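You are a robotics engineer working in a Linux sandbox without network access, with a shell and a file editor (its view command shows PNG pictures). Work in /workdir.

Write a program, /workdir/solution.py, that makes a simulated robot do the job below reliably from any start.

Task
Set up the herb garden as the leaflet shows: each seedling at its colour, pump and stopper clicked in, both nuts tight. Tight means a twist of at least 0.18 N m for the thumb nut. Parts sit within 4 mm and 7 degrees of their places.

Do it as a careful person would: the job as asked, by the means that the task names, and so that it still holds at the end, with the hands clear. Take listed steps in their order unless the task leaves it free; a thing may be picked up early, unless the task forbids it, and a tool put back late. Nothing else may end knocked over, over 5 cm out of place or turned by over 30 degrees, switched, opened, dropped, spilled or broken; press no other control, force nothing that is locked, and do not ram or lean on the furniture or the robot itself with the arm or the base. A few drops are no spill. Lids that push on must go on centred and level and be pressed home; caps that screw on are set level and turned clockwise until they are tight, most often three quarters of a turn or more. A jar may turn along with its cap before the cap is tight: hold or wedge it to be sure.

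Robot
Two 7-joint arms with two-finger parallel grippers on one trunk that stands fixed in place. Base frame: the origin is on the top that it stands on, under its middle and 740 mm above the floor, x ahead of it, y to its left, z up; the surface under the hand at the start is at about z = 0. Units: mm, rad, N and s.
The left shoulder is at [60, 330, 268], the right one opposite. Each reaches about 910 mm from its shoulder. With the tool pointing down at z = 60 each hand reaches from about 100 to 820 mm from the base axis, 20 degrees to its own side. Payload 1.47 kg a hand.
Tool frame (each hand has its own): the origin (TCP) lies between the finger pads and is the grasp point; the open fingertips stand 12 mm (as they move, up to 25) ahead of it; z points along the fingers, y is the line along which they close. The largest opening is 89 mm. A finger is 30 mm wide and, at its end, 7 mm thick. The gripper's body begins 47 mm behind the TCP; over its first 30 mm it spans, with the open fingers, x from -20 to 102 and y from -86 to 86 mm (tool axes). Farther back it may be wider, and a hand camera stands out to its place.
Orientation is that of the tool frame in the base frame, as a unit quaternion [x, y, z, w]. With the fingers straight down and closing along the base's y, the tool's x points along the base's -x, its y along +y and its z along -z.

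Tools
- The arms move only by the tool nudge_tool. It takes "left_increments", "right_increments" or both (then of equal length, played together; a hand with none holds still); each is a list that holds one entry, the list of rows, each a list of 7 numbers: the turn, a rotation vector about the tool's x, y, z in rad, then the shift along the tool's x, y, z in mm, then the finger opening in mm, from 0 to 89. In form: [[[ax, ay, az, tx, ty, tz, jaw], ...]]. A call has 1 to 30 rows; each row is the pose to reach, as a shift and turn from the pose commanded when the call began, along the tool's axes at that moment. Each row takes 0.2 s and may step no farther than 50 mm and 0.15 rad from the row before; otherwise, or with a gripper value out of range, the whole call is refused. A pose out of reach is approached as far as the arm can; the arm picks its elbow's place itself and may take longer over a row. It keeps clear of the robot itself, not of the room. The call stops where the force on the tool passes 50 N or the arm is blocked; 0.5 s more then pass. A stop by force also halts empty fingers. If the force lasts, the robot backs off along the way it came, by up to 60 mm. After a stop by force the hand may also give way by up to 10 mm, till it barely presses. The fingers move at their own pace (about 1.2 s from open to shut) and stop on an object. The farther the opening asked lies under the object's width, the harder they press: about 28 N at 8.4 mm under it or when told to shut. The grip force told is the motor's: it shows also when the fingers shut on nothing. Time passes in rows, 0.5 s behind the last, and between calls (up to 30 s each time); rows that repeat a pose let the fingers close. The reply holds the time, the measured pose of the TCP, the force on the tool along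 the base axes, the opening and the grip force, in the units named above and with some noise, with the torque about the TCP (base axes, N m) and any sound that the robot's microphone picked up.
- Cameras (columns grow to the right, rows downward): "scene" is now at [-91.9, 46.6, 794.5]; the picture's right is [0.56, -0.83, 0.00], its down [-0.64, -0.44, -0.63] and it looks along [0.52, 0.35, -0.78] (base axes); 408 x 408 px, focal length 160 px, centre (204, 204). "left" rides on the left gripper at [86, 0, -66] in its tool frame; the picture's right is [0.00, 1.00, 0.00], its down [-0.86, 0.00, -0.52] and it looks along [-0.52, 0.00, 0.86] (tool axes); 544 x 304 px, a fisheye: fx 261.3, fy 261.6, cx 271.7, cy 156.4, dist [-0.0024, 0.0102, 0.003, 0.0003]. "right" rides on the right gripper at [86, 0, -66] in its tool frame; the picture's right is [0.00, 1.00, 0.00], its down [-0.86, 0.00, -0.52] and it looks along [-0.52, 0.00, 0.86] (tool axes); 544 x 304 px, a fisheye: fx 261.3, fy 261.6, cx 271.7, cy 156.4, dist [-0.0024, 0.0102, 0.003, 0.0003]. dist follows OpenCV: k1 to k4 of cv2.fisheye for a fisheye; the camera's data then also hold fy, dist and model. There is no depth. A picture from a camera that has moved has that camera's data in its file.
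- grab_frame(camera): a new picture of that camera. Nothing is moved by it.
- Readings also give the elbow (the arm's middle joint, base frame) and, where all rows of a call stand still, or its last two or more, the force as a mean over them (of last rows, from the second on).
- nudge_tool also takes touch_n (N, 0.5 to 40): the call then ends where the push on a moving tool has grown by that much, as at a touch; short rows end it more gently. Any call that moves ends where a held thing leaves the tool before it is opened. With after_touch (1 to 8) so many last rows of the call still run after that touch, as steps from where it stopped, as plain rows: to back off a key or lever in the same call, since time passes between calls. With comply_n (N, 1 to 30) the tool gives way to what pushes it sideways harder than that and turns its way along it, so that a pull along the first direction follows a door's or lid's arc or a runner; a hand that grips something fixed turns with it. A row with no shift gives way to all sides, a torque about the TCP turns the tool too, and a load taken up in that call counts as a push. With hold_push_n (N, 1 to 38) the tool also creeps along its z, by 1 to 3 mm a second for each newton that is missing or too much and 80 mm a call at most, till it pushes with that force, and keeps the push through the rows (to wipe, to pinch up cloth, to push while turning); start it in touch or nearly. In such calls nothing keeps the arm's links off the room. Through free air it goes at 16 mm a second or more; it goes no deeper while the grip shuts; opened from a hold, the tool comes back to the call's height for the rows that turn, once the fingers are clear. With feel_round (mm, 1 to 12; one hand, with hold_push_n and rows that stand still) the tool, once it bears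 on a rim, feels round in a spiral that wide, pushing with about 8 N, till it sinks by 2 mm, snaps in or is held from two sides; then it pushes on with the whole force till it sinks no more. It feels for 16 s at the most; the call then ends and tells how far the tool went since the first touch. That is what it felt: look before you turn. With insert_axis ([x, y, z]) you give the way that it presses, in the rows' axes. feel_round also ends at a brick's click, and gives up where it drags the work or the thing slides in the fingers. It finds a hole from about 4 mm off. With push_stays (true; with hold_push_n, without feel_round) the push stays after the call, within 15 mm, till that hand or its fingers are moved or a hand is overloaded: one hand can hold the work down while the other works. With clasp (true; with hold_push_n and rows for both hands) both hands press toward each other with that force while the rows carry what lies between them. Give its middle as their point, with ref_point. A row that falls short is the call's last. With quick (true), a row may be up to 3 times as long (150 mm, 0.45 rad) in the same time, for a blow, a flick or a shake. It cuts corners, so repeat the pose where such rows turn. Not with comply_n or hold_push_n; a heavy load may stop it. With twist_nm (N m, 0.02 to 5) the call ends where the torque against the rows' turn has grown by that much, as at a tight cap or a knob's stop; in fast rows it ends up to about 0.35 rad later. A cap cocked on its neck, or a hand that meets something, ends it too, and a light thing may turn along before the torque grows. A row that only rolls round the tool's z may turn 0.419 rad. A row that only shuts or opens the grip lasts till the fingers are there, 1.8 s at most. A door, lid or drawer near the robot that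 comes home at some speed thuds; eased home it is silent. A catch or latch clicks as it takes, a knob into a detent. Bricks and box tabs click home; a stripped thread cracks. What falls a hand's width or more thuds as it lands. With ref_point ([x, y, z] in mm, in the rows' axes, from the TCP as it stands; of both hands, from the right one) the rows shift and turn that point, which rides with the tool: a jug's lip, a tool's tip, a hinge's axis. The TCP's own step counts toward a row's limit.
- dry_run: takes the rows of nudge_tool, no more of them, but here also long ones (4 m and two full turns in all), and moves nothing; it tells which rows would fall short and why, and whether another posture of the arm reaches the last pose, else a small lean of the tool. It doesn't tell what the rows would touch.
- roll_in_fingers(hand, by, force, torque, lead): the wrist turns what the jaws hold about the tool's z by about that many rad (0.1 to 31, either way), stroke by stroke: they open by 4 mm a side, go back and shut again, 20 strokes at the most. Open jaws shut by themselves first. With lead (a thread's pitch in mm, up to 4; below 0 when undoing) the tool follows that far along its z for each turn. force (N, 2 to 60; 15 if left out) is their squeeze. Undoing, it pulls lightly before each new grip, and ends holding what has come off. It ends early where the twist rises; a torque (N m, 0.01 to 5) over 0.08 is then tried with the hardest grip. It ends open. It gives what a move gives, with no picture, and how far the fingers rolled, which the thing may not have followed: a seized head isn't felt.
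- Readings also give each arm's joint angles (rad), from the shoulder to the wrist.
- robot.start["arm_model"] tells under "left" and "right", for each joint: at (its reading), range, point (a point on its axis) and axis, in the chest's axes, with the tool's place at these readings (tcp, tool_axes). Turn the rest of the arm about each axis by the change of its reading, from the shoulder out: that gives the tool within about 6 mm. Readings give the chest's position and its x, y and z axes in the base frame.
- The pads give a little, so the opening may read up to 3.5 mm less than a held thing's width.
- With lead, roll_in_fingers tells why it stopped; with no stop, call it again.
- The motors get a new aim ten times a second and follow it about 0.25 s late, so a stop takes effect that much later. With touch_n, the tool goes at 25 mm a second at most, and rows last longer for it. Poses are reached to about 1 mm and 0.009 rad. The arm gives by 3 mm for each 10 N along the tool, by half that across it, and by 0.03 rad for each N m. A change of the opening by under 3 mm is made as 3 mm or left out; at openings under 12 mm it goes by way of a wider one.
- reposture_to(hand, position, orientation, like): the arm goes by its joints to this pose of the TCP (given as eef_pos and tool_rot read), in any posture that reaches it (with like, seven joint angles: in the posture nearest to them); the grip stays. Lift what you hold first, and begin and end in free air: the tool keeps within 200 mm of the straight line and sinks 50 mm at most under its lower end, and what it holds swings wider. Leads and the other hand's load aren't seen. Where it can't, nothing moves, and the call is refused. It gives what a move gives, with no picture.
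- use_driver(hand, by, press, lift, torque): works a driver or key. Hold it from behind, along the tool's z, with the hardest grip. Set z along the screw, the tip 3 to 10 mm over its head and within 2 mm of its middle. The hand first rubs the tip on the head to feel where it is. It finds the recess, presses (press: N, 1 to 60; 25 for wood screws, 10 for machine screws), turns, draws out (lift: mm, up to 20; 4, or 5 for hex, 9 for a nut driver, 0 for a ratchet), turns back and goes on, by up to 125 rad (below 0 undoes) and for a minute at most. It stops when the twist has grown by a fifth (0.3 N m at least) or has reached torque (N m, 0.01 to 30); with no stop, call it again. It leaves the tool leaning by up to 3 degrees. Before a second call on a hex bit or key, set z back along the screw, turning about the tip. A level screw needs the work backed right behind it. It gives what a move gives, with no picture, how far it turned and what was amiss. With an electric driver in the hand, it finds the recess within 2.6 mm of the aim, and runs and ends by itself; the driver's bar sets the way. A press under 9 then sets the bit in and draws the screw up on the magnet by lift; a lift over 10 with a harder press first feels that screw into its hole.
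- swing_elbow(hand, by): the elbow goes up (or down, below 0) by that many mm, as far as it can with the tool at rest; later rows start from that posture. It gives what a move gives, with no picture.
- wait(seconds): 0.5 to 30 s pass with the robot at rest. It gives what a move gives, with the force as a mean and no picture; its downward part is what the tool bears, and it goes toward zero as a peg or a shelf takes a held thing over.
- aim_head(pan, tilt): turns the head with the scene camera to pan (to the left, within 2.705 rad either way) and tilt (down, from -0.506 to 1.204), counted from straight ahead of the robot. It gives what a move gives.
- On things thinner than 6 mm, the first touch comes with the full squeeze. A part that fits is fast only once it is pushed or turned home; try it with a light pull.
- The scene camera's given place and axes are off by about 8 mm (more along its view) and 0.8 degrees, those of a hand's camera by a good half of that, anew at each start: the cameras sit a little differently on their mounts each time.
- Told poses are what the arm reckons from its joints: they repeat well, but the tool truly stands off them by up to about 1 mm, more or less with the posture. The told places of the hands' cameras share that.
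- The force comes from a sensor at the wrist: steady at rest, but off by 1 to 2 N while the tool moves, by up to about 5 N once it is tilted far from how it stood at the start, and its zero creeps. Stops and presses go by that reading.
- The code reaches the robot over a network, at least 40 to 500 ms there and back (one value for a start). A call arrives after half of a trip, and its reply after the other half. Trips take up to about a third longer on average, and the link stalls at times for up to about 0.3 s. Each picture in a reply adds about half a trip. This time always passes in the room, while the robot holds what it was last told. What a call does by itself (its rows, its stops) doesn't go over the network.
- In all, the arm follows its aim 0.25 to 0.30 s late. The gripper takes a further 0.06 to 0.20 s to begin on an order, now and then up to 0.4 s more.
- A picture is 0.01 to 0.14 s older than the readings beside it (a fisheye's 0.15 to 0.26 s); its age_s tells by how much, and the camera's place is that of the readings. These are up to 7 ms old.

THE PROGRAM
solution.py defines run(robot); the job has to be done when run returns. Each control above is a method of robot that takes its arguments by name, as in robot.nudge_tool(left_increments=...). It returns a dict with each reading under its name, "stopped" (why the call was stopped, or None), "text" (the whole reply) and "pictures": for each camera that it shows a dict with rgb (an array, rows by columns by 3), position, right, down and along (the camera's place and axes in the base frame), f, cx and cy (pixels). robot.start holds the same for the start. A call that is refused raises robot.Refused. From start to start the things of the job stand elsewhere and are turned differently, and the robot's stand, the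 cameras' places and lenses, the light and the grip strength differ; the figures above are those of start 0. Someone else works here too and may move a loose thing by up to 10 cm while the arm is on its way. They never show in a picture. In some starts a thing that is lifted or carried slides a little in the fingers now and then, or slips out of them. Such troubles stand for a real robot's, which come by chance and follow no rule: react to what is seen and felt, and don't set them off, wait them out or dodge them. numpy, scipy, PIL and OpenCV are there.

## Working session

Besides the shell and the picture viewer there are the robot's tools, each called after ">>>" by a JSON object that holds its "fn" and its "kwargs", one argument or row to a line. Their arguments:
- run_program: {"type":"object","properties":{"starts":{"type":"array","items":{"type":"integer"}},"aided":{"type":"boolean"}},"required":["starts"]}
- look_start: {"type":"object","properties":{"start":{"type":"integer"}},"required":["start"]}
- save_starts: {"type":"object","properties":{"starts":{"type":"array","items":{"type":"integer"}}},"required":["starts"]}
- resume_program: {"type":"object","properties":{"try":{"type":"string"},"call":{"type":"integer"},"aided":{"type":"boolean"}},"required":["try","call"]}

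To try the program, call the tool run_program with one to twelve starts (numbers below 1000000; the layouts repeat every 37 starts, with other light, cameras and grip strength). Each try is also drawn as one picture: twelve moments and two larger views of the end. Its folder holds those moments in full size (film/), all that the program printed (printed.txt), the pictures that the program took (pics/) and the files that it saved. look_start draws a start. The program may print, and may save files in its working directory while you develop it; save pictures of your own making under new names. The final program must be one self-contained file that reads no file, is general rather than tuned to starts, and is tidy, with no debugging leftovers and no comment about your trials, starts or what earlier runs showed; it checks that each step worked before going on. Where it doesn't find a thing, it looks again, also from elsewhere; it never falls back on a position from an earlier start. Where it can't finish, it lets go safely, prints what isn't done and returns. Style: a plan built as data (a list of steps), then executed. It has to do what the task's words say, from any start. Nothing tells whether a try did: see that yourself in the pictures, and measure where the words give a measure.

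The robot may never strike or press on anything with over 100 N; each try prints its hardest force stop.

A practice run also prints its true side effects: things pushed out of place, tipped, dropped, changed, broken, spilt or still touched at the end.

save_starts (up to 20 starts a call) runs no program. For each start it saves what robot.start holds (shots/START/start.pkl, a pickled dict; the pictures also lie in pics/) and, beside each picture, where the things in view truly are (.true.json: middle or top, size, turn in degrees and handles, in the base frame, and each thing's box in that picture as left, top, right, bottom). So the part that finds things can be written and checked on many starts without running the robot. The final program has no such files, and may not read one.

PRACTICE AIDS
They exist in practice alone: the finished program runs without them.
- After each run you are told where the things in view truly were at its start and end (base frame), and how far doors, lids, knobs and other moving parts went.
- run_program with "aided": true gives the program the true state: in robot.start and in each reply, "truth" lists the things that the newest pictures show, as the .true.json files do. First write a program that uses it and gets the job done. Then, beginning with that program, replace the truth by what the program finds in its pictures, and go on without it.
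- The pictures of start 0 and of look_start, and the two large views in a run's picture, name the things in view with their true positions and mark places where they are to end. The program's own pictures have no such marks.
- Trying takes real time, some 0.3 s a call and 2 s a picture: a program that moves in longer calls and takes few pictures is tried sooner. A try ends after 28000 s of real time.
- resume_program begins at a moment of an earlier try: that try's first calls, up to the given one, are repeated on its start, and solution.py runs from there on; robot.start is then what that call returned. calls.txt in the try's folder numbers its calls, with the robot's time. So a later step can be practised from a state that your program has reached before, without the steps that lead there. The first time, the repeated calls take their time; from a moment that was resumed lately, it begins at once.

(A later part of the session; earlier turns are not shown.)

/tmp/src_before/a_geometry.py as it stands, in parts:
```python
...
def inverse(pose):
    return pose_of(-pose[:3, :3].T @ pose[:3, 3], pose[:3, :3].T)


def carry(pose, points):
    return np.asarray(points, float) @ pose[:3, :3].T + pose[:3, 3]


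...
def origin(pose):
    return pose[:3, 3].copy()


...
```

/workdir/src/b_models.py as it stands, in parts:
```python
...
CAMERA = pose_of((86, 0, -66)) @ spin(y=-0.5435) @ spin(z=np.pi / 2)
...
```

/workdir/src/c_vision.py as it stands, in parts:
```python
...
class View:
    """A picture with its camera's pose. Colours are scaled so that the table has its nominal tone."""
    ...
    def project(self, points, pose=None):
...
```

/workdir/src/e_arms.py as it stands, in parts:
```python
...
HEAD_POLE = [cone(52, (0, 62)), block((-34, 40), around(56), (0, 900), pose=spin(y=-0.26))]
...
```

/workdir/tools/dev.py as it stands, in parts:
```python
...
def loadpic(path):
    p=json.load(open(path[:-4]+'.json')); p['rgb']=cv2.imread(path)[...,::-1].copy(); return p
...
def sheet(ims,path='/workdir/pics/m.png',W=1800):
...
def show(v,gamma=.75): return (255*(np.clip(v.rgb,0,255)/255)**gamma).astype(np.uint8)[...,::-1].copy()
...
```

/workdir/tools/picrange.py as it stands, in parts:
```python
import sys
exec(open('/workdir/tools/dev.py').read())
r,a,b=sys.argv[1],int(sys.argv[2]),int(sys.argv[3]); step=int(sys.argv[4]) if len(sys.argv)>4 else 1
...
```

View /workdir/pics/m.png

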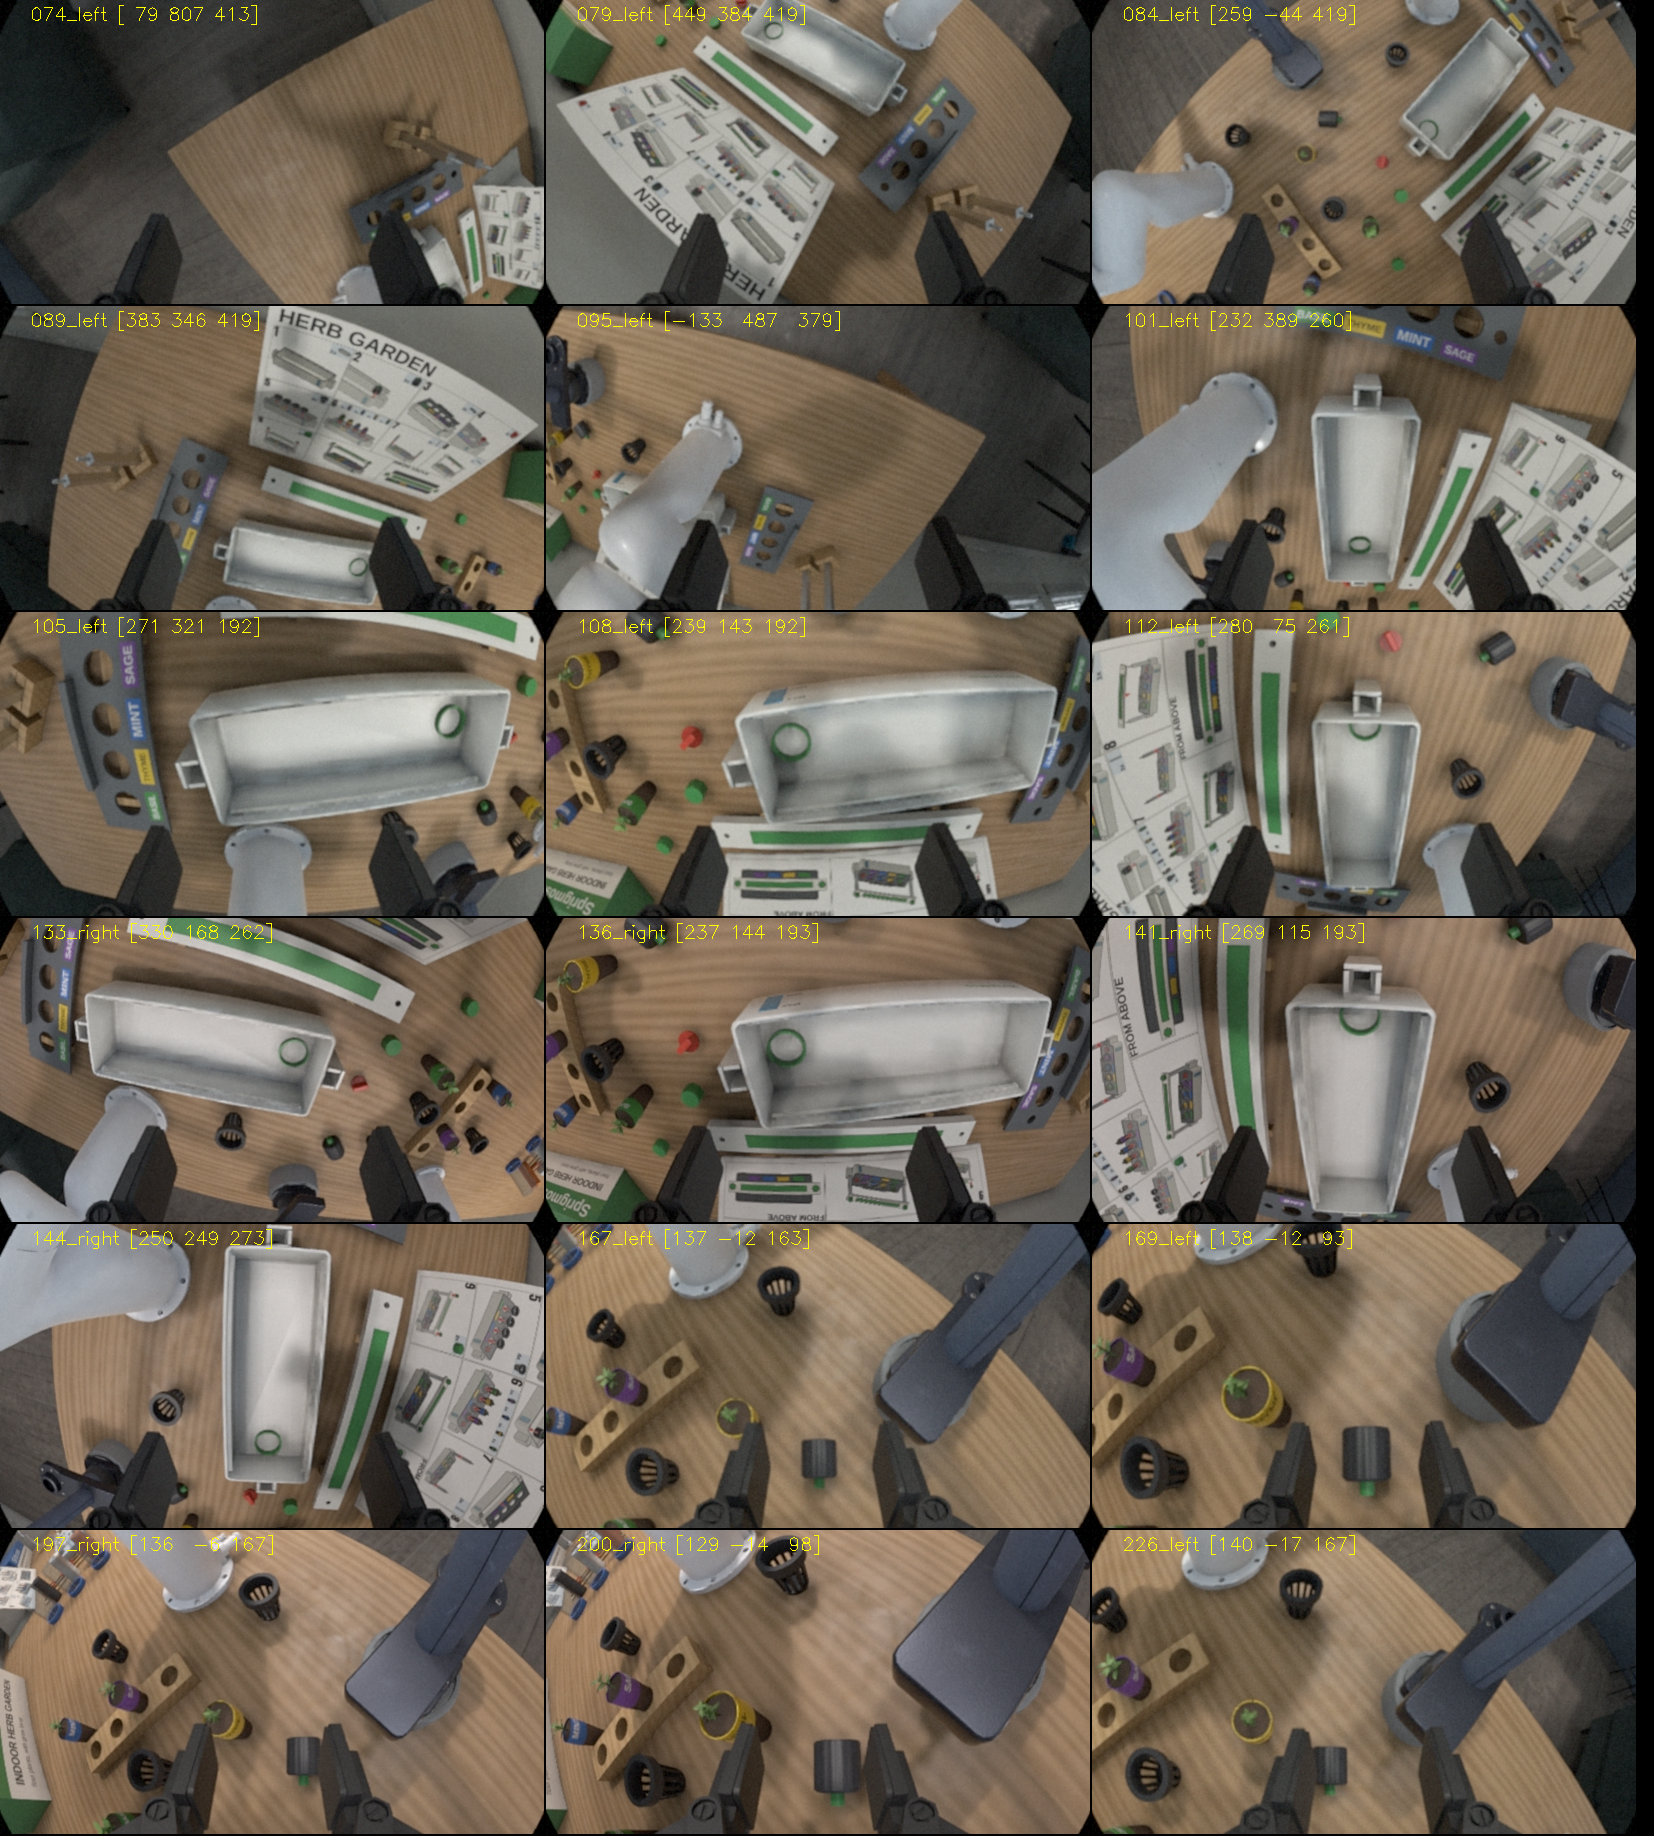

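```bash
cd /workdir; sed -n 235,285p src/b_models.py; sed -n 100,125p src/e_arms.py; cat tools/dev.py
```

```text
    for side in ENDS:
        pieces += [block((-16.5, 16.5), (side * (inner - 0.5), side * (inner + 8.5)), (tip - 22, tip + 1)),
                   block((-17, 17), (side * (inner - 0.5), side * (inner + 14)), (tip - 64, tip - 18)),
                   block((-17, 17), (side * (inner - 2), side * (inner + 24)), (tip - 70, tip - 34))]
    return pieces


OPEN_FINGERS = [block(around(28.5), (side * 44.5, side * 51.3), zs, tone) for side in ENDS
                for zs, tone in (((-7, 11.3), "black"), ((-40, -7), None))]


def shell(xs, ys, zs, spacing):
    """Points on the surface of a box, as balls of no radius."""
    axes = [np.linspace(low, high, int(np.ceil(abs(high - low) / spacing)) + 1) for low, high in (xs, ys, zs)]
    grid = np.stack(np.meshgrid(*axes, [0.0], indexing="ij"), -1)[..., 0, :]
    outer = np.ones(grid.shape[:3], bool)
    outer[1:-1, 1:-1, 1:-1] = False
    return grid[outer]


def rod(start, end, radius, count):
    return np.c_[np.linspace(start, end, count), np.full(count, radius)]


@functools.cache
def gripper_balls(opening):
    """The gripper's shape as rows of x, y, z and radius in the tool frame."""
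    tip, inner = finger_tips(opening), opening / 2
    knuckle = (0, 44 + 0.385 * opening, tip - 67 - 0.145 * opening)
    half = np.vstack([shell(around(30), (inner, inner + 7.3), (tip - 20, tip), 8),
                      shell(around(30), (inner + 4, inner + 13), (tip - 46, tip - 28), 15),
                      rod((0, inner + 11, tip - 47), knuckle, 9, 5), rod(knuckle, (0, 45, -82), 9, 3)])
    return np.vstack([half, half * (1, -1, 1, 1),
                      shell((-23, 31), around(104), (-75, -47), 15), shell((-34, 36), around(100), (-150, -92), 20),
                      shell((-58, -33), around(32), (-119, -82), 16), shell((80, 111), around(28), (-96, -65), 15),
                      rod((38, 0, -120), (85, 0, -88), 9, 4), rod((0, 0, -170), (0, 0, -250), 46, 3)])


@functools.cache
def part_balls(kind):
    """Points on the edges of a part's hull, for checking its way while it is carried."""
    points = [np.linspace(a, b, int(norm(b - a) / 25) + 2) for piece in kind.hull
              for a, b in zip(piece.starts, piece.ends) if piece.count == 4 or norm(b - a) > 9]
    return np.pad(np.vstack(points), ((0, 0), (0, 1)))
        reached = np.all((joints > self.low + margin) & (joints < self.high - margin), 1)
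        reached[missed] = False
        return joints, reached

    def column(self, swivel=None):
        """The arm's foot and shoulder as solids; with its first joint's angle, the shoulder's bulge too."""
        solids = [cone(70, (0, 22), at=self.base[:2]), cone(58, (0, 170), at=self.base[:2]),
                  cone(74, (170, 345), at=self.base[:2])]
        if swivel is None:
            return solids
        return solids + [cone(82, (230, 440), at=carry(standing(self.base, self.sense * swivel), (-15, self.sense * 65, 0))[:2])]

    def shoulder_room(self, joints, balls):
        """For each posture, how far the balls of a load keep from the bulge of this arm's own shoulder."""
        return clearance(balls_at(np.linalg.inv(self.frames(joints)[:, 0]), balls), self.column(0.0)[-1:]) + 5


HEAD_POLE = [cone(52, (0, 62)), block((-34, 40), around(56), (0, 900), pose=spin(y=-0.26))]
TABLE_TOP = block(around(6000), around(6000), (-100, -3))
import glob,sys,pickle,json,os
for _f in sorted(glob.glob('/workdir/src/*.py')): exec(compile(open(_f).read(),_f,'exec'))
np.set_printoptions(suppress=True,precision=2,linewidth=200)
CAM_AT=None
def loadpic(path):
    p=json.load(open(path[:-4]+'.json')); p['rgb']=cv2.imread(path)[...,::-1].copy(); return p
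def mount_of():
    return pose_of((86,0,-66),np.array([[0,1,0],[-0.8559,0,-0.5171],[-0.5171,0,0.8559]]).T)
def loadview(path,mount,opening=89):
    p=loadpic(path); v=View(p,mount=mount); v.tool=v.told@inverse(mount_of()); v.screens=[(finger_pieces(opening),v.tool)]; return v
def draw(view,items,scale=3,crop=True,gamma=0.7,others=(),pad=15):
    im=cv2.resize((255*(np.clip(view.rgb,0,255)/255)**gamma).astype(np.uint8)[...,::-1],None,fx=scale,fy=scale,interpolation=cv2.INTER_CUBIC); allp=[]
    for pieces,pose in items:
        e=visible_edges(pieces,pose,view,others)
        if not len(e.points): continue
        px,n=e.seen(view,pose); f,_,t=find_edges(view,e,pose,2); allp.append(px)
        for a,b,w in zip(px,f,t):
            good=w*np.exp(-.5*norm(a-b)**2)>0.4
            cv2.circle(im,tuple(np.int32((a+0.5)*scale*16-8)),16,(255,255,0) if good else (0,0,255),-1,cv2.LINE_AA,4)
    if crop and allp:
        a=np.vstack(allp); lo=np.maximum(a.min(0)-pad,0)*scale; hi=(a.max(0)+pad)*scale
        im=im[int(lo[1]):int(hi[1]),int(lo[0]):int(hi[0])]
    return im
def sheet(ims,path='/workdir/pics/m.png',W=1800):
    rows=[];cur=[];w=0
    for im in ims:
        im=im[:,:W]
        if w+im.shape[1]>W: rows.append(cur);cur=[];w=0
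        cur.append(im);w+=im.shape[1]+2
    rows.append(cur); out=[]
    for r in rows:
        H=max(i.shape[0] for i in r); x=np.hstack([np.pad(i,((0,H-i.shape[0]+2),(0,2),(0,0))) for i in r]); out.append(np.pad(x,((0,0),(0,max(0,W+4-x.shape[1])),(0,0)))[:,:W+4])
    cv2.imwrite(path,np.vstack(out))
def say(n,f): print(n,origin(f.pose),'yaw %.2f lean %.2f q %.2f n %d'%(heading(f.pose)/DEG,lean(f.pose)/DEG,f.quality,f.count))
def loadlog(run):
    log=pickle.load(open(f'/workdir/runs/{run}/log.pkl','rb'))
    for n,kw,r in log:
        for p in r['pictures'].values(): p['rgb']=cv2.imdecode(np.frombuffer(p['rgb'],np.uint8),1)
    return log
def logviews(log):
    link=type('L',(),{})(); link.readings=dict(log[0][2]); hands={s:Hand(link,s) for s in('left','right')}; out=[]
    for s in hands: hands[s].view(log[0][2]['pictures'][s])
    for i,(n,kw,r) in enumerate(log):
        link.readings.update(r)
        if n=='grab_frame' and kw['camera'] in hands:
            v=hands[kw['camera']].view(r['pictures'][kw['camera']]); v.side=kw['camera']; v.call=i; v.readings=dict(link.readings); out.append(v)
    return out
def show(v,gamma=.75): return (255*(np.clip(v.rgb,0,255)/255)**gamma).astype(np.uint8)[...,::-1].copy()
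NAMES={'tank':'tank','planting deck':'deck','grow lamp':'lamp','post':'post','pump':'pump','stopper':'stopper','basket':'basket','nut':'nut','basil':'basil','thyme':'thyme','mint':'mint','sage':'sage'}
def truths(k):
    T_={}
    for f in glob.glob(f'/workdir/shots/{k%37}/pics/*.true.json'):
        j=json.load(open(f))
        for t in (j if isinstance(j,list) else j.get('things',[])): T_[t['name'],tuple(t['centre'])]=t
    out=[]
    for t in T_.values():
        for a,b in NAMES.items():
            if a in t['name']:
                c=np.array(t['centre']); P=standing(c,t['yaw']*DEG); h=KINDS[b].height
                if b=='pump' and t['tilt']>45: P=P@spin(y=-np.pi/2)
                out.append((b,P@shift(z=-h/2),t))
    return out
def tri(*obs):
    A=np.zeros((3,3));b=np.zeros(3)
    for v,p in obs:
        r=v.rays(np.array(p,float)); M=np.eye(3)-np.outer(r,r); A+=M; b+=M@origin(v.pose)
    return np.linalg.solve(A,b)
def wallof(log):
    st=log[0][2]; p=st['pictures']; link=type('L',(),{})(); link.readings=dict(st)
    sc=View(p['scene'],gains=white_balance(p['scene']))
    return find_wall([sc]+[Hand(link,s).view(p[s]) for s in('left','right')]), sc.onto(sc.centre,0.)
def runviews(run):
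    import base64
    log=loadlog(run); V=logviews(log); k=int(run.split('start')[1])
    f=[c for c in sorted(glob.glob(f'/workdir/runs/*_start{k}/cache.txt')) if c.split('/')[-2]<=run]
    if f:
        poses,mounts,spots=pickle.loads(base64.b64decode(list(eval('{'+open(f[-1]).read()+'}').values())[0]))
        for v in V: v.mount[:]=mounts[v.side=='right']
    return log,{v.call:v for v in V}
def crop(v,point,r=50,scale=3,gamma=.75):
    c=np.int32(v.project(np.array(point,float))); im=np.pad(show(v,gamma),((r,r),(r,r),(0,0))); c=np.clip(c,0,v.size-1)
    return cv2.resize(im[c[1]:c[1]+2*r,c[0]:c[0]+2*r],None,fx=scale,fy=scale,interpolation=cv2.INTER_CUBIC)
def cached_bench(k):
    import base64
    exec(open('/workdir/tools/fake.py').read(),globals())
    f=sorted(glob.glob(f'/workdir/runs/*_start{k}/cache.txt'))[-1]
    poses,mounts,spots=pickle.loads(base64.b64decode(list(eval('{'+open(f).read()+'}').values())[0]))[:3]
    b=Bench(Fake(k%37)); b.spots=spots.astype(float)
    for t,p in zip(b.things,poses): t.pose=p
    b.fence()
    return b
def loadsurvey(run):
    n,log=pickle.load(open(f'/workdir/surveys/{run}.pkl','rb'))
    for _,kw,r in log:
        for p in r['pictures'].values(): p['rgb']=cv2.imdecode(np.frombuffer(p['rgb'],np.uint8),1)
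    V=logviews(log); return log,V[:n],V[n:]
```

```bash
cd /workdir; cat src/f_rig.py
```

```text
# ---------------------------------------------------------------- the robot

CALL_LIMIT = 3000
ROW_STEP, ROW_TURN, SWING = 48.0, 0.14, 1.0
CLUTTER, PRESS_LIMIT = 70.0, 45.0
CRUISE_HEIGHTS = (0, 110, 160, 210, 260, 310, 360, 410, 460, 510, 560)


class Trouble(Exception):
    """Something did not go as planned; the step may be tried again."""


class NoWay(Trouble):
    """A hand cannot get to where it was sent."""


class GiveUp(Exception):
    """Going on would be of no use."""


class Link:
    """The robot's controls and its latest readings."""

    def __init__(self, robot):
        self.robot, self.readings, self.calls, self.clicked = robot, dict(robot.start), 0, False

    def call(self, control, **arguments):
        self.calls += 1
        if self.calls > CALL_LIMIT:
            raise GiveUp("too many attempts were needed")
        try:
            reply = getattr(self.robot, control)(**arguments)
        except self.robot.Refused as refusal:
            raise NoWay(f"{control} was refused: {refusal}") from refusal
        self.readings.update(reply)
        self.clicked |= any(sound in reply.get("heard", "") for sound in ("snap", "click"))
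        return reply


class Hand:
    """One arm with its gripper and camera."""

    def __init__(self, link, side):
        self.link, self.side, self.arm = link, side, Arm(link.readings, side)
        self.opening, self.mount = 89.0, np.zeros(6)
        self.gains = white_balance(link.readings["pictures"][side])
        self.load, self.load_pose, self.setbacks = None, None, []

    def reading(self, name):
        return np.array(self.link.readings[f"{self.side}_{name}"], float)

    @property
    def pose(self):
        return pose_of(self.reading("eef_pos"), Rotation.from_quat(self.reading("tool_rot")).as_matrix())

    @property
    def joints(self):
        return self.reading("joint angles")

    @property
    def width(self):
        return float(self.reading("gripper_width"))

    @property
    def force(self):
        return self.reading("contact_force")

    def view(self, picture):
        self.gains = white_balance(picture, self.gains)
        if self.width > 88 and not self.mount.any():
            fit = find_mount(picture, self.pose, self.gains)
            self.mount[:3] = origin(fit.pose) * (fit.quality > 0.5)
        view = View(picture, self.pose, self.width, self.mount, self.gains)
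        if self.load:
            view.screens.append((self.load.kind.model, self.pose @ self.load_pose))
        return view

    def look(self):
        return self.view(self.link.call("grab_frame", camera=self.side)["pictures"][self.side])

    def nudge(self, poses, **options):
        start = self.pose
        rows = [[*turn_between(start, pose), *carry(inverse(start), origin(pose)), self.opening] for pose in poses]
        return self.link.call("nudge_tool", **{f"{self.side}_increments": [np.round(rows, 5).tolist()]}, **options)

    def follow(self, path, step=ROW_STEP, **options):
        """Moves along a list of poses and comes to rest. Tells whether a touch stopped it first."""
        done = 0
        while done < len(path):
            poses = [self.pose]
            while done < len(path) and len(poses) < 20:
                poses += line_of(poses[-1], path[done], step, ROW_TURN)
                done += 1
            reply = self.nudge(poses[1:] + [poses[-1]] * 2 * (done == len(path)), **options)
            if reply["stopped"]:
                if "as much as was asked" in reply["stopped"]:
                    return True
                raise Trouble(reply["stopped"])
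            if f"{self.side} hand out of reach" in reply["text"] and norm(origin(self.pose) - origin(poses[-1])) > 3:
                raise NoWay(f"the {self.side} hand fell short of {origin(poses[-1]).round()}")
        return False

    def move(self, pose, step=ROW_STEP, **options):
        return self.follow(line_of(self.pose, pose, step, ROW_TURN), step, **options)

    def descend(self, pose):
        """Goes down to a pose, ready to stop at anything in the way."""
        if self.move(pose, step=5, touch_n=6) and self.pose[2, 3] > pose[2, 3] + 2:
            self.setbacks += [pose, pose @ spin(z=np.pi)]
            raise Trouble(f"the {self.side} hand met something at {origin(self.pose).round()}")

    def settle(self, pose):
        """Makes good what the arm fell short of a pose."""
        for _ in range(2):
            if norm(origin(self.pose) - origin(pose)) > 0.4 or norm(turn_between(self.pose, pose)) > 0.004:
                self.move(pose, step=5, touch_n=6)

    def lower(self, pose, start, end=-7):
        """Lowers the load till it bears, slowly between two heights above a tool pose. Returns the height that it got to."""
        if self.pose[2, 3] < pose[2, 3] + start - 2 or not self.move(raised(pose, start), step=5, touch_n=5):
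            self.settle(raised(pose, min(start, self.pose[2, 3] - pose[2, 3])))
            self.move(raised(pose, end), step=1.5, touch_n=4)
        note("lowered", self, pose)
        return self.pose[2, 3] - pose[2, 3]

    def feel(self, force, radius):
        """Feels round for the opening under the load."""
        down = (self.pose[:3, :3].T @ -UP).tolist()
        self.nudge([self.pose] * 2, hold_push_n=force, feel_round=radius, insert_axis=down)
        note("felt", self, self.pose, self.link.readings["stopped"])

    def press(self, floor):
        """Presses down harder and harder, till a click or the height floor, and takes the strain off again."""
        aim = origin(self.pose)
        for _ in range(16):
            if self.link.clicked or self.force[2] > PRESS_LIMIT or self.pose[2, 3] < floor:
                break
            step = np.r_[0.15 * self.force[:2], -np.clip((PRESS_LIMIT + 2 - self.force[2]) / 2, 1, 3.5)]
            stopped = self.nudge([shift(*step) @ self.pose] * 3)["stopped"]
            aim = origin(self.pose) if stopped else aim + step
            note("press", self, raised(self.pose, floor + 7 - self.pose[2, 3]), self.link.clicked)
        self.move(shift(*origin(self.pose) - aim) @ self.pose, step=4)
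        note("eased", self)

    def screw(self, torque):
        """Turns what stands between the fingers clockwise till it resists with a torque. Returns how far, or None."""
        rolled = 0.0
        for _ in range(12):
            reply = self.link.call("roll_in_fingers", hand=self.side, by=15, force=20, torque=torque, lead=1.0)
            note("rolled", self, self.pose, extra(reply))
            rolled += reply.get("fingers rolled", 0.0)
            if "rose to the torque" in (reply["stopped"] or ""):
                return rolled
            if rolled > 70:
                break
        return None

    def rise(self, height):
        """Goes straight up, slowly at first, as far as the arm reaches."""
        stages = [stage for stage in (2, 5, 9, 15, 25, 40, 60) if stage < height] + [height]
        with contextlib.suppress(NoWay):
            self.follow([raised(self.pose, stage) for stage in stages], 25)

    @contextlib.contextmanager
    def dipping(self):
        """Whatever happens meanwhile, the hand comes back up to its present height."""
        height = self.pose[2, 3]
        try:
            yield
        finally:
            if self.pose[2, 3] < height - 2:
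                self.rise(height - self.pose[2, 3])

    def grip(self, opening):
        self.opening = float(np.clip(opening, 0, 89))
        self.nudge([self.pose])

    def holds(self, kind):
        return self.reading("grip_force") > 5 and max(kind.width - 4, self.opening + 0.8, 3) < self.width < kind.width + 3

    def solids(self, joints):
        """The room that this arm takes in a posture."""
        gripper = balls_at(self.arm.poses(joints[None]), rod((20, 0, -60), (0, 0, -200), 95, 3))[0]
        return self.arm.column(joints[0]) + self.arm.links(joints) + ball_solids(gripper)

    def load_balls(self):
        return balls_at(self.load_pose[None], part_balls(self.load.kind))[0] if self.load else None

    @staticmethod
    def shape(opening, load):
        return gripper_balls(round(opening)) if load is None else np.vstack([gripper_balls(round(opening)), load])

    def room(self, joints, things, body, opening, load=None):
        """For each posture, the distances that the arm keeps from the things and from the robot's body."""
        balls = balls_at(self.arm.poses(joints), self.shape(opening, load))
        links = self.arm.balls(joints)[:, 3:]
        from_body = np.minimum(clearance(balls, body + self.arm.keep_out), clearance(links, body) + 12)
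        if load is not None:
            from_body = np.minimum(from_body, self.arm.shoulder_room(joints, balls[:, -len(load):]))
        return np.minimum(clearance(balls, things), clearance(links, things) + 12), from_body

    def ladder(self, pose, near, things, body, opening, load, berth=3):
        """Poses straight above a pose and their postures, as far up as the hand can go and keep a berth."""
        poses = np.array([raised(pose, height) for height in np.arange(0, max(580 - pose[2, 3], 1), 23.0)])
        joints, reached = self.arm.postures(poses, near, margin=0.03)
        room = np.minimum(*self.room(joints, things, body, opening, load))
        fine = reached & (room > min(room[0], berth) - 1)
        count = 1 + np.argmin(np.append(fine[1:], False))
        return poses[:count], joints[:count]

    def detours(self, ends, height):
        """Lists of postures that may lead from one end to the other: farther out, or upright at some radius."""
        arm, poses = self.arm, self.arm.poses(ends)
        outward = unit((poses[:, :3, 3] - arm.base) * (1, 1, 0))
        for run in (50, 130):
            joints, reached = arm.postures([shift(*run * way) @ pose for way, pose in zip(outward, poses)], ends)
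            if reached.all():
                yield list(joints)
        joints, reached = arm.postures([tool_down(arm.base + (radius, 0, height), np.pi) for radius in (400, 300, 220, 160)])
        for middle in joints[reached]:
            yield [np.r_[end[0] + end[2], middle[1:6], end[6]] for end in ends]

    def route(self, goal, things, body, wary):
        """The shortest clear way to a pose: a pose straight above the hand, postures across and a pose above the goal."""
        arm, opening, load, berth = self.arm, self.width, self.load_balls(), 20 if wary else 3
        rise, rise_joints = self.ladder(self.pose, self.joints, things, body, opening, load, berth)
        fall, fall_joints = self.ladder(goal, arm.postures([goal])[0][0], things, body, opening, load, berth)
        ways = {}
        for height in CRUISE_HEIGHTS:
            up, down = (min(np.searchsorted(poses[:, 2, 3], height), len(poses) - 1) for poses in (rise, fall))
            first, last = rise_joints[up], fall_joints[down]
            for detour in [[], *self.detours(np.array([first, last]), height)]:
                stations = [first, *detour, last]
                joints = np.vstack([between(a, b, 0.06) for a, b in zip([first] + stations, stations)])
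                run = np.cumsum(norm(np.diff(arm.poses(joints)[:, :3, 3], axis=0, prepend=[origin(rise[up])])))
                ways[run[-1] + (46 if self.load else 23) * (up + down) + 40 * len(detour)] = up, down, stations, joints, run
        best, widest = None, -12.0
        for _, (up, down, stations, joints, run) in sorted(ways.items()):
            from_things, from_body = self.room(joints, things, body, opening, load)
            room = np.minimum(from_things, from_body * (0.45 if wary else 1) + 4)
            wanted = np.minimum(22, np.minimum(max(room[0], -9) + run / 4, max(room[-1], -9) + (run[-1] - run) / 4))
            lowest = balls_at(arm.poses(joints), self.shape(opening, load))[..., 2].min()
            spare = min(np.min(room - wanted), (lowest - CLUTTER) / 10)
            if spare > widest:
                best, widest = (rise[up], stations, fall[down]), spare
            if spare >= -0.5:
                break
        if best is None:
            raise NoWay(f"the {self.side} hand has no clear way to {origin(goal).round()}")
        return best

    def back_out(self, things, body):
        """Moves level to where there is more room, as from under the other arm's shoulder."""
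        load = self.load_balls()
        top = self.ladder(self.pose, self.joints, things, body, self.width, load, 20)[0][-1]
        ways = np.array([[shift(run * np.cos(yaw), run * np.sin(yaw)) @ top for run in range(0, 91, 15)]
                         for yaw in np.arange(12) * np.pi / 6])
        joints, reached = self.arm.postures(ways.reshape(-1, 4, 4), self.joints, margin=0.03)
        room = np.where(reached, np.minimum(*self.room(joints, things, body, self.width, load)), -99).reshape(12, -1)
        best = np.argmax(np.where(room.min(1) > min(room[0, 0], 5) - 1, room.sum(1), -np.inf))
        if room[best, -1] > room[0, 0] + 5:
            with contextlib.suppress(NoWay):
                self.follow([top, ways[best, -1]], 25)

    def go(self, goal, things, body):
        """Goes to a pose. If that fails, it backs out and tries once more, keeping farther from the robot's body."""
        try:
            self.traverse(*self.route(goal, things, body, wary=False), goal)
        except NoWay:
            self.back_out(things, body)
            self.traverse(*self.route(goal, things, body, wary=True), goal)

    def traverse(self, top, stations, above, goal):
        if top[2, 3] > self.pose[2, 3] + 1:
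            self.move(top)
        for first, last in zip(stations, stations[1:]):
            weights = np.array([1, 1, 1, 1, 1, 1, 0.3])
            for posture in np.linspace(first, last, int(np.ceil(np.abs((last - first) * weights).max() / SWING)) + 1)[1:]:
                self.reposture(above if np.allclose(posture, stations[-1]) else self.arm.poses(posture[None])[0], posture)
        self.move(goal)

    def reposture(self, pose, posture):
        reply = self.link.call("reposture_to", hand=self.side, position=origin(pose).tolist(),
                               orientation=Rotation.from_matrix(pose[:3, :3]).as_quat().tolist(), like=posture.tolist())
        if reply["stopped"]:
            raise Trouble(reply["stopped"])


def between(first, last, step):
    return np.linspace(first, last, int(np.abs(last - first).max() / step) + 2)[1:]
```

```bash
cd /workdir; cat > /tmp/pole.py <<'E'
exec(open('/workdir/tools/dev.py').read())
r='039_start1028'
def V(n):
    return View(loadpic(f'/workdir/runs/{r}/pics/{n}.png'))
ims=[]
for n in ['105_left','112_left','133_right','141_right','167_left','169_left','197_right','200_right','226_left','228_left','254_right','256_right']:
    v=V(n); im=cv2.resize(show(v,.6),None,fx=1.5,fy=1.5)
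    for p in HEAD_POLE:
        for a,b in zip(p.starts,p.ends):
            pts=np.linspace(a,b,60); pts=pts[pts[:,2]<230]
            if not len(pts): continue
            loc=carry(inverse(v.pose),pts); pts=pts[loc[:,2]>10]
            if not len(pts): continue
            for q in v.project(pts): cv2.circle(im,tuple(np.int32(q*1.5)),1,(0,255,255),-1)
    cv2.putText(im,n,(10,20),0,.6,(0,255,0)); ims.append(im)
    tool=v.told@inverse(CAMERA); print(n,origin(tool),tool[:3,0],tool[:3,2])
sheet(ims[4:],W=1650)
E
python3 /tmp/pole.py
```

```text
105_left [271.38 320.59 192.28] [ 1.  0. -0.] [-0.    0.01 -1.  ]
112_left [279.51  74.6  261.19] [ 0.17 -0.99 -0.  ] [-0.01  0.   -1.  ]
133_right [330.17 167.69 261.54] [ 0.94  0.34 -0.  ] [-0.    0.01 -1.  ]
141_right [269.23 115.28 192.51] [ 0.18 -0.98 -0.  ] [-0.  0. -1.]
167_left [136.82 -12.27 162.69] [-0.44 -0.47  0.77] [-0.53 -0.55 -0.64]
169_left [137.55 -12.14  92.73] [-0.45 -0.47  0.76] [-0.52 -0.55 -0.65]
197_right [136.42  -5.84 167.23] [-0.58 -0.34  0.74] [-0.4  -0.67 -0.62]
200_right [129.32 -14.16  97.97] [-0.59 -0.33  0.74] [-0.41 -0.67 -0.62]
226_left [140.38 -16.63 167.25] [-0.3  -0.6   0.74] [-0.65 -0.44 -0.62]
228_left [139.82 -15.55  97.49] [-0.29 -0.61  0.74] [-0.63 -0.46 -0.62]
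254_right [128.77 -22.24 163.78] [ 0.67  0.72 -0.17] [-0.12 -0.12 -0.99]
256_right [128.09 -21.77  93.47] [ 0.68  0.71 -0.17] [-0.12 -0.13 -0.98]
```

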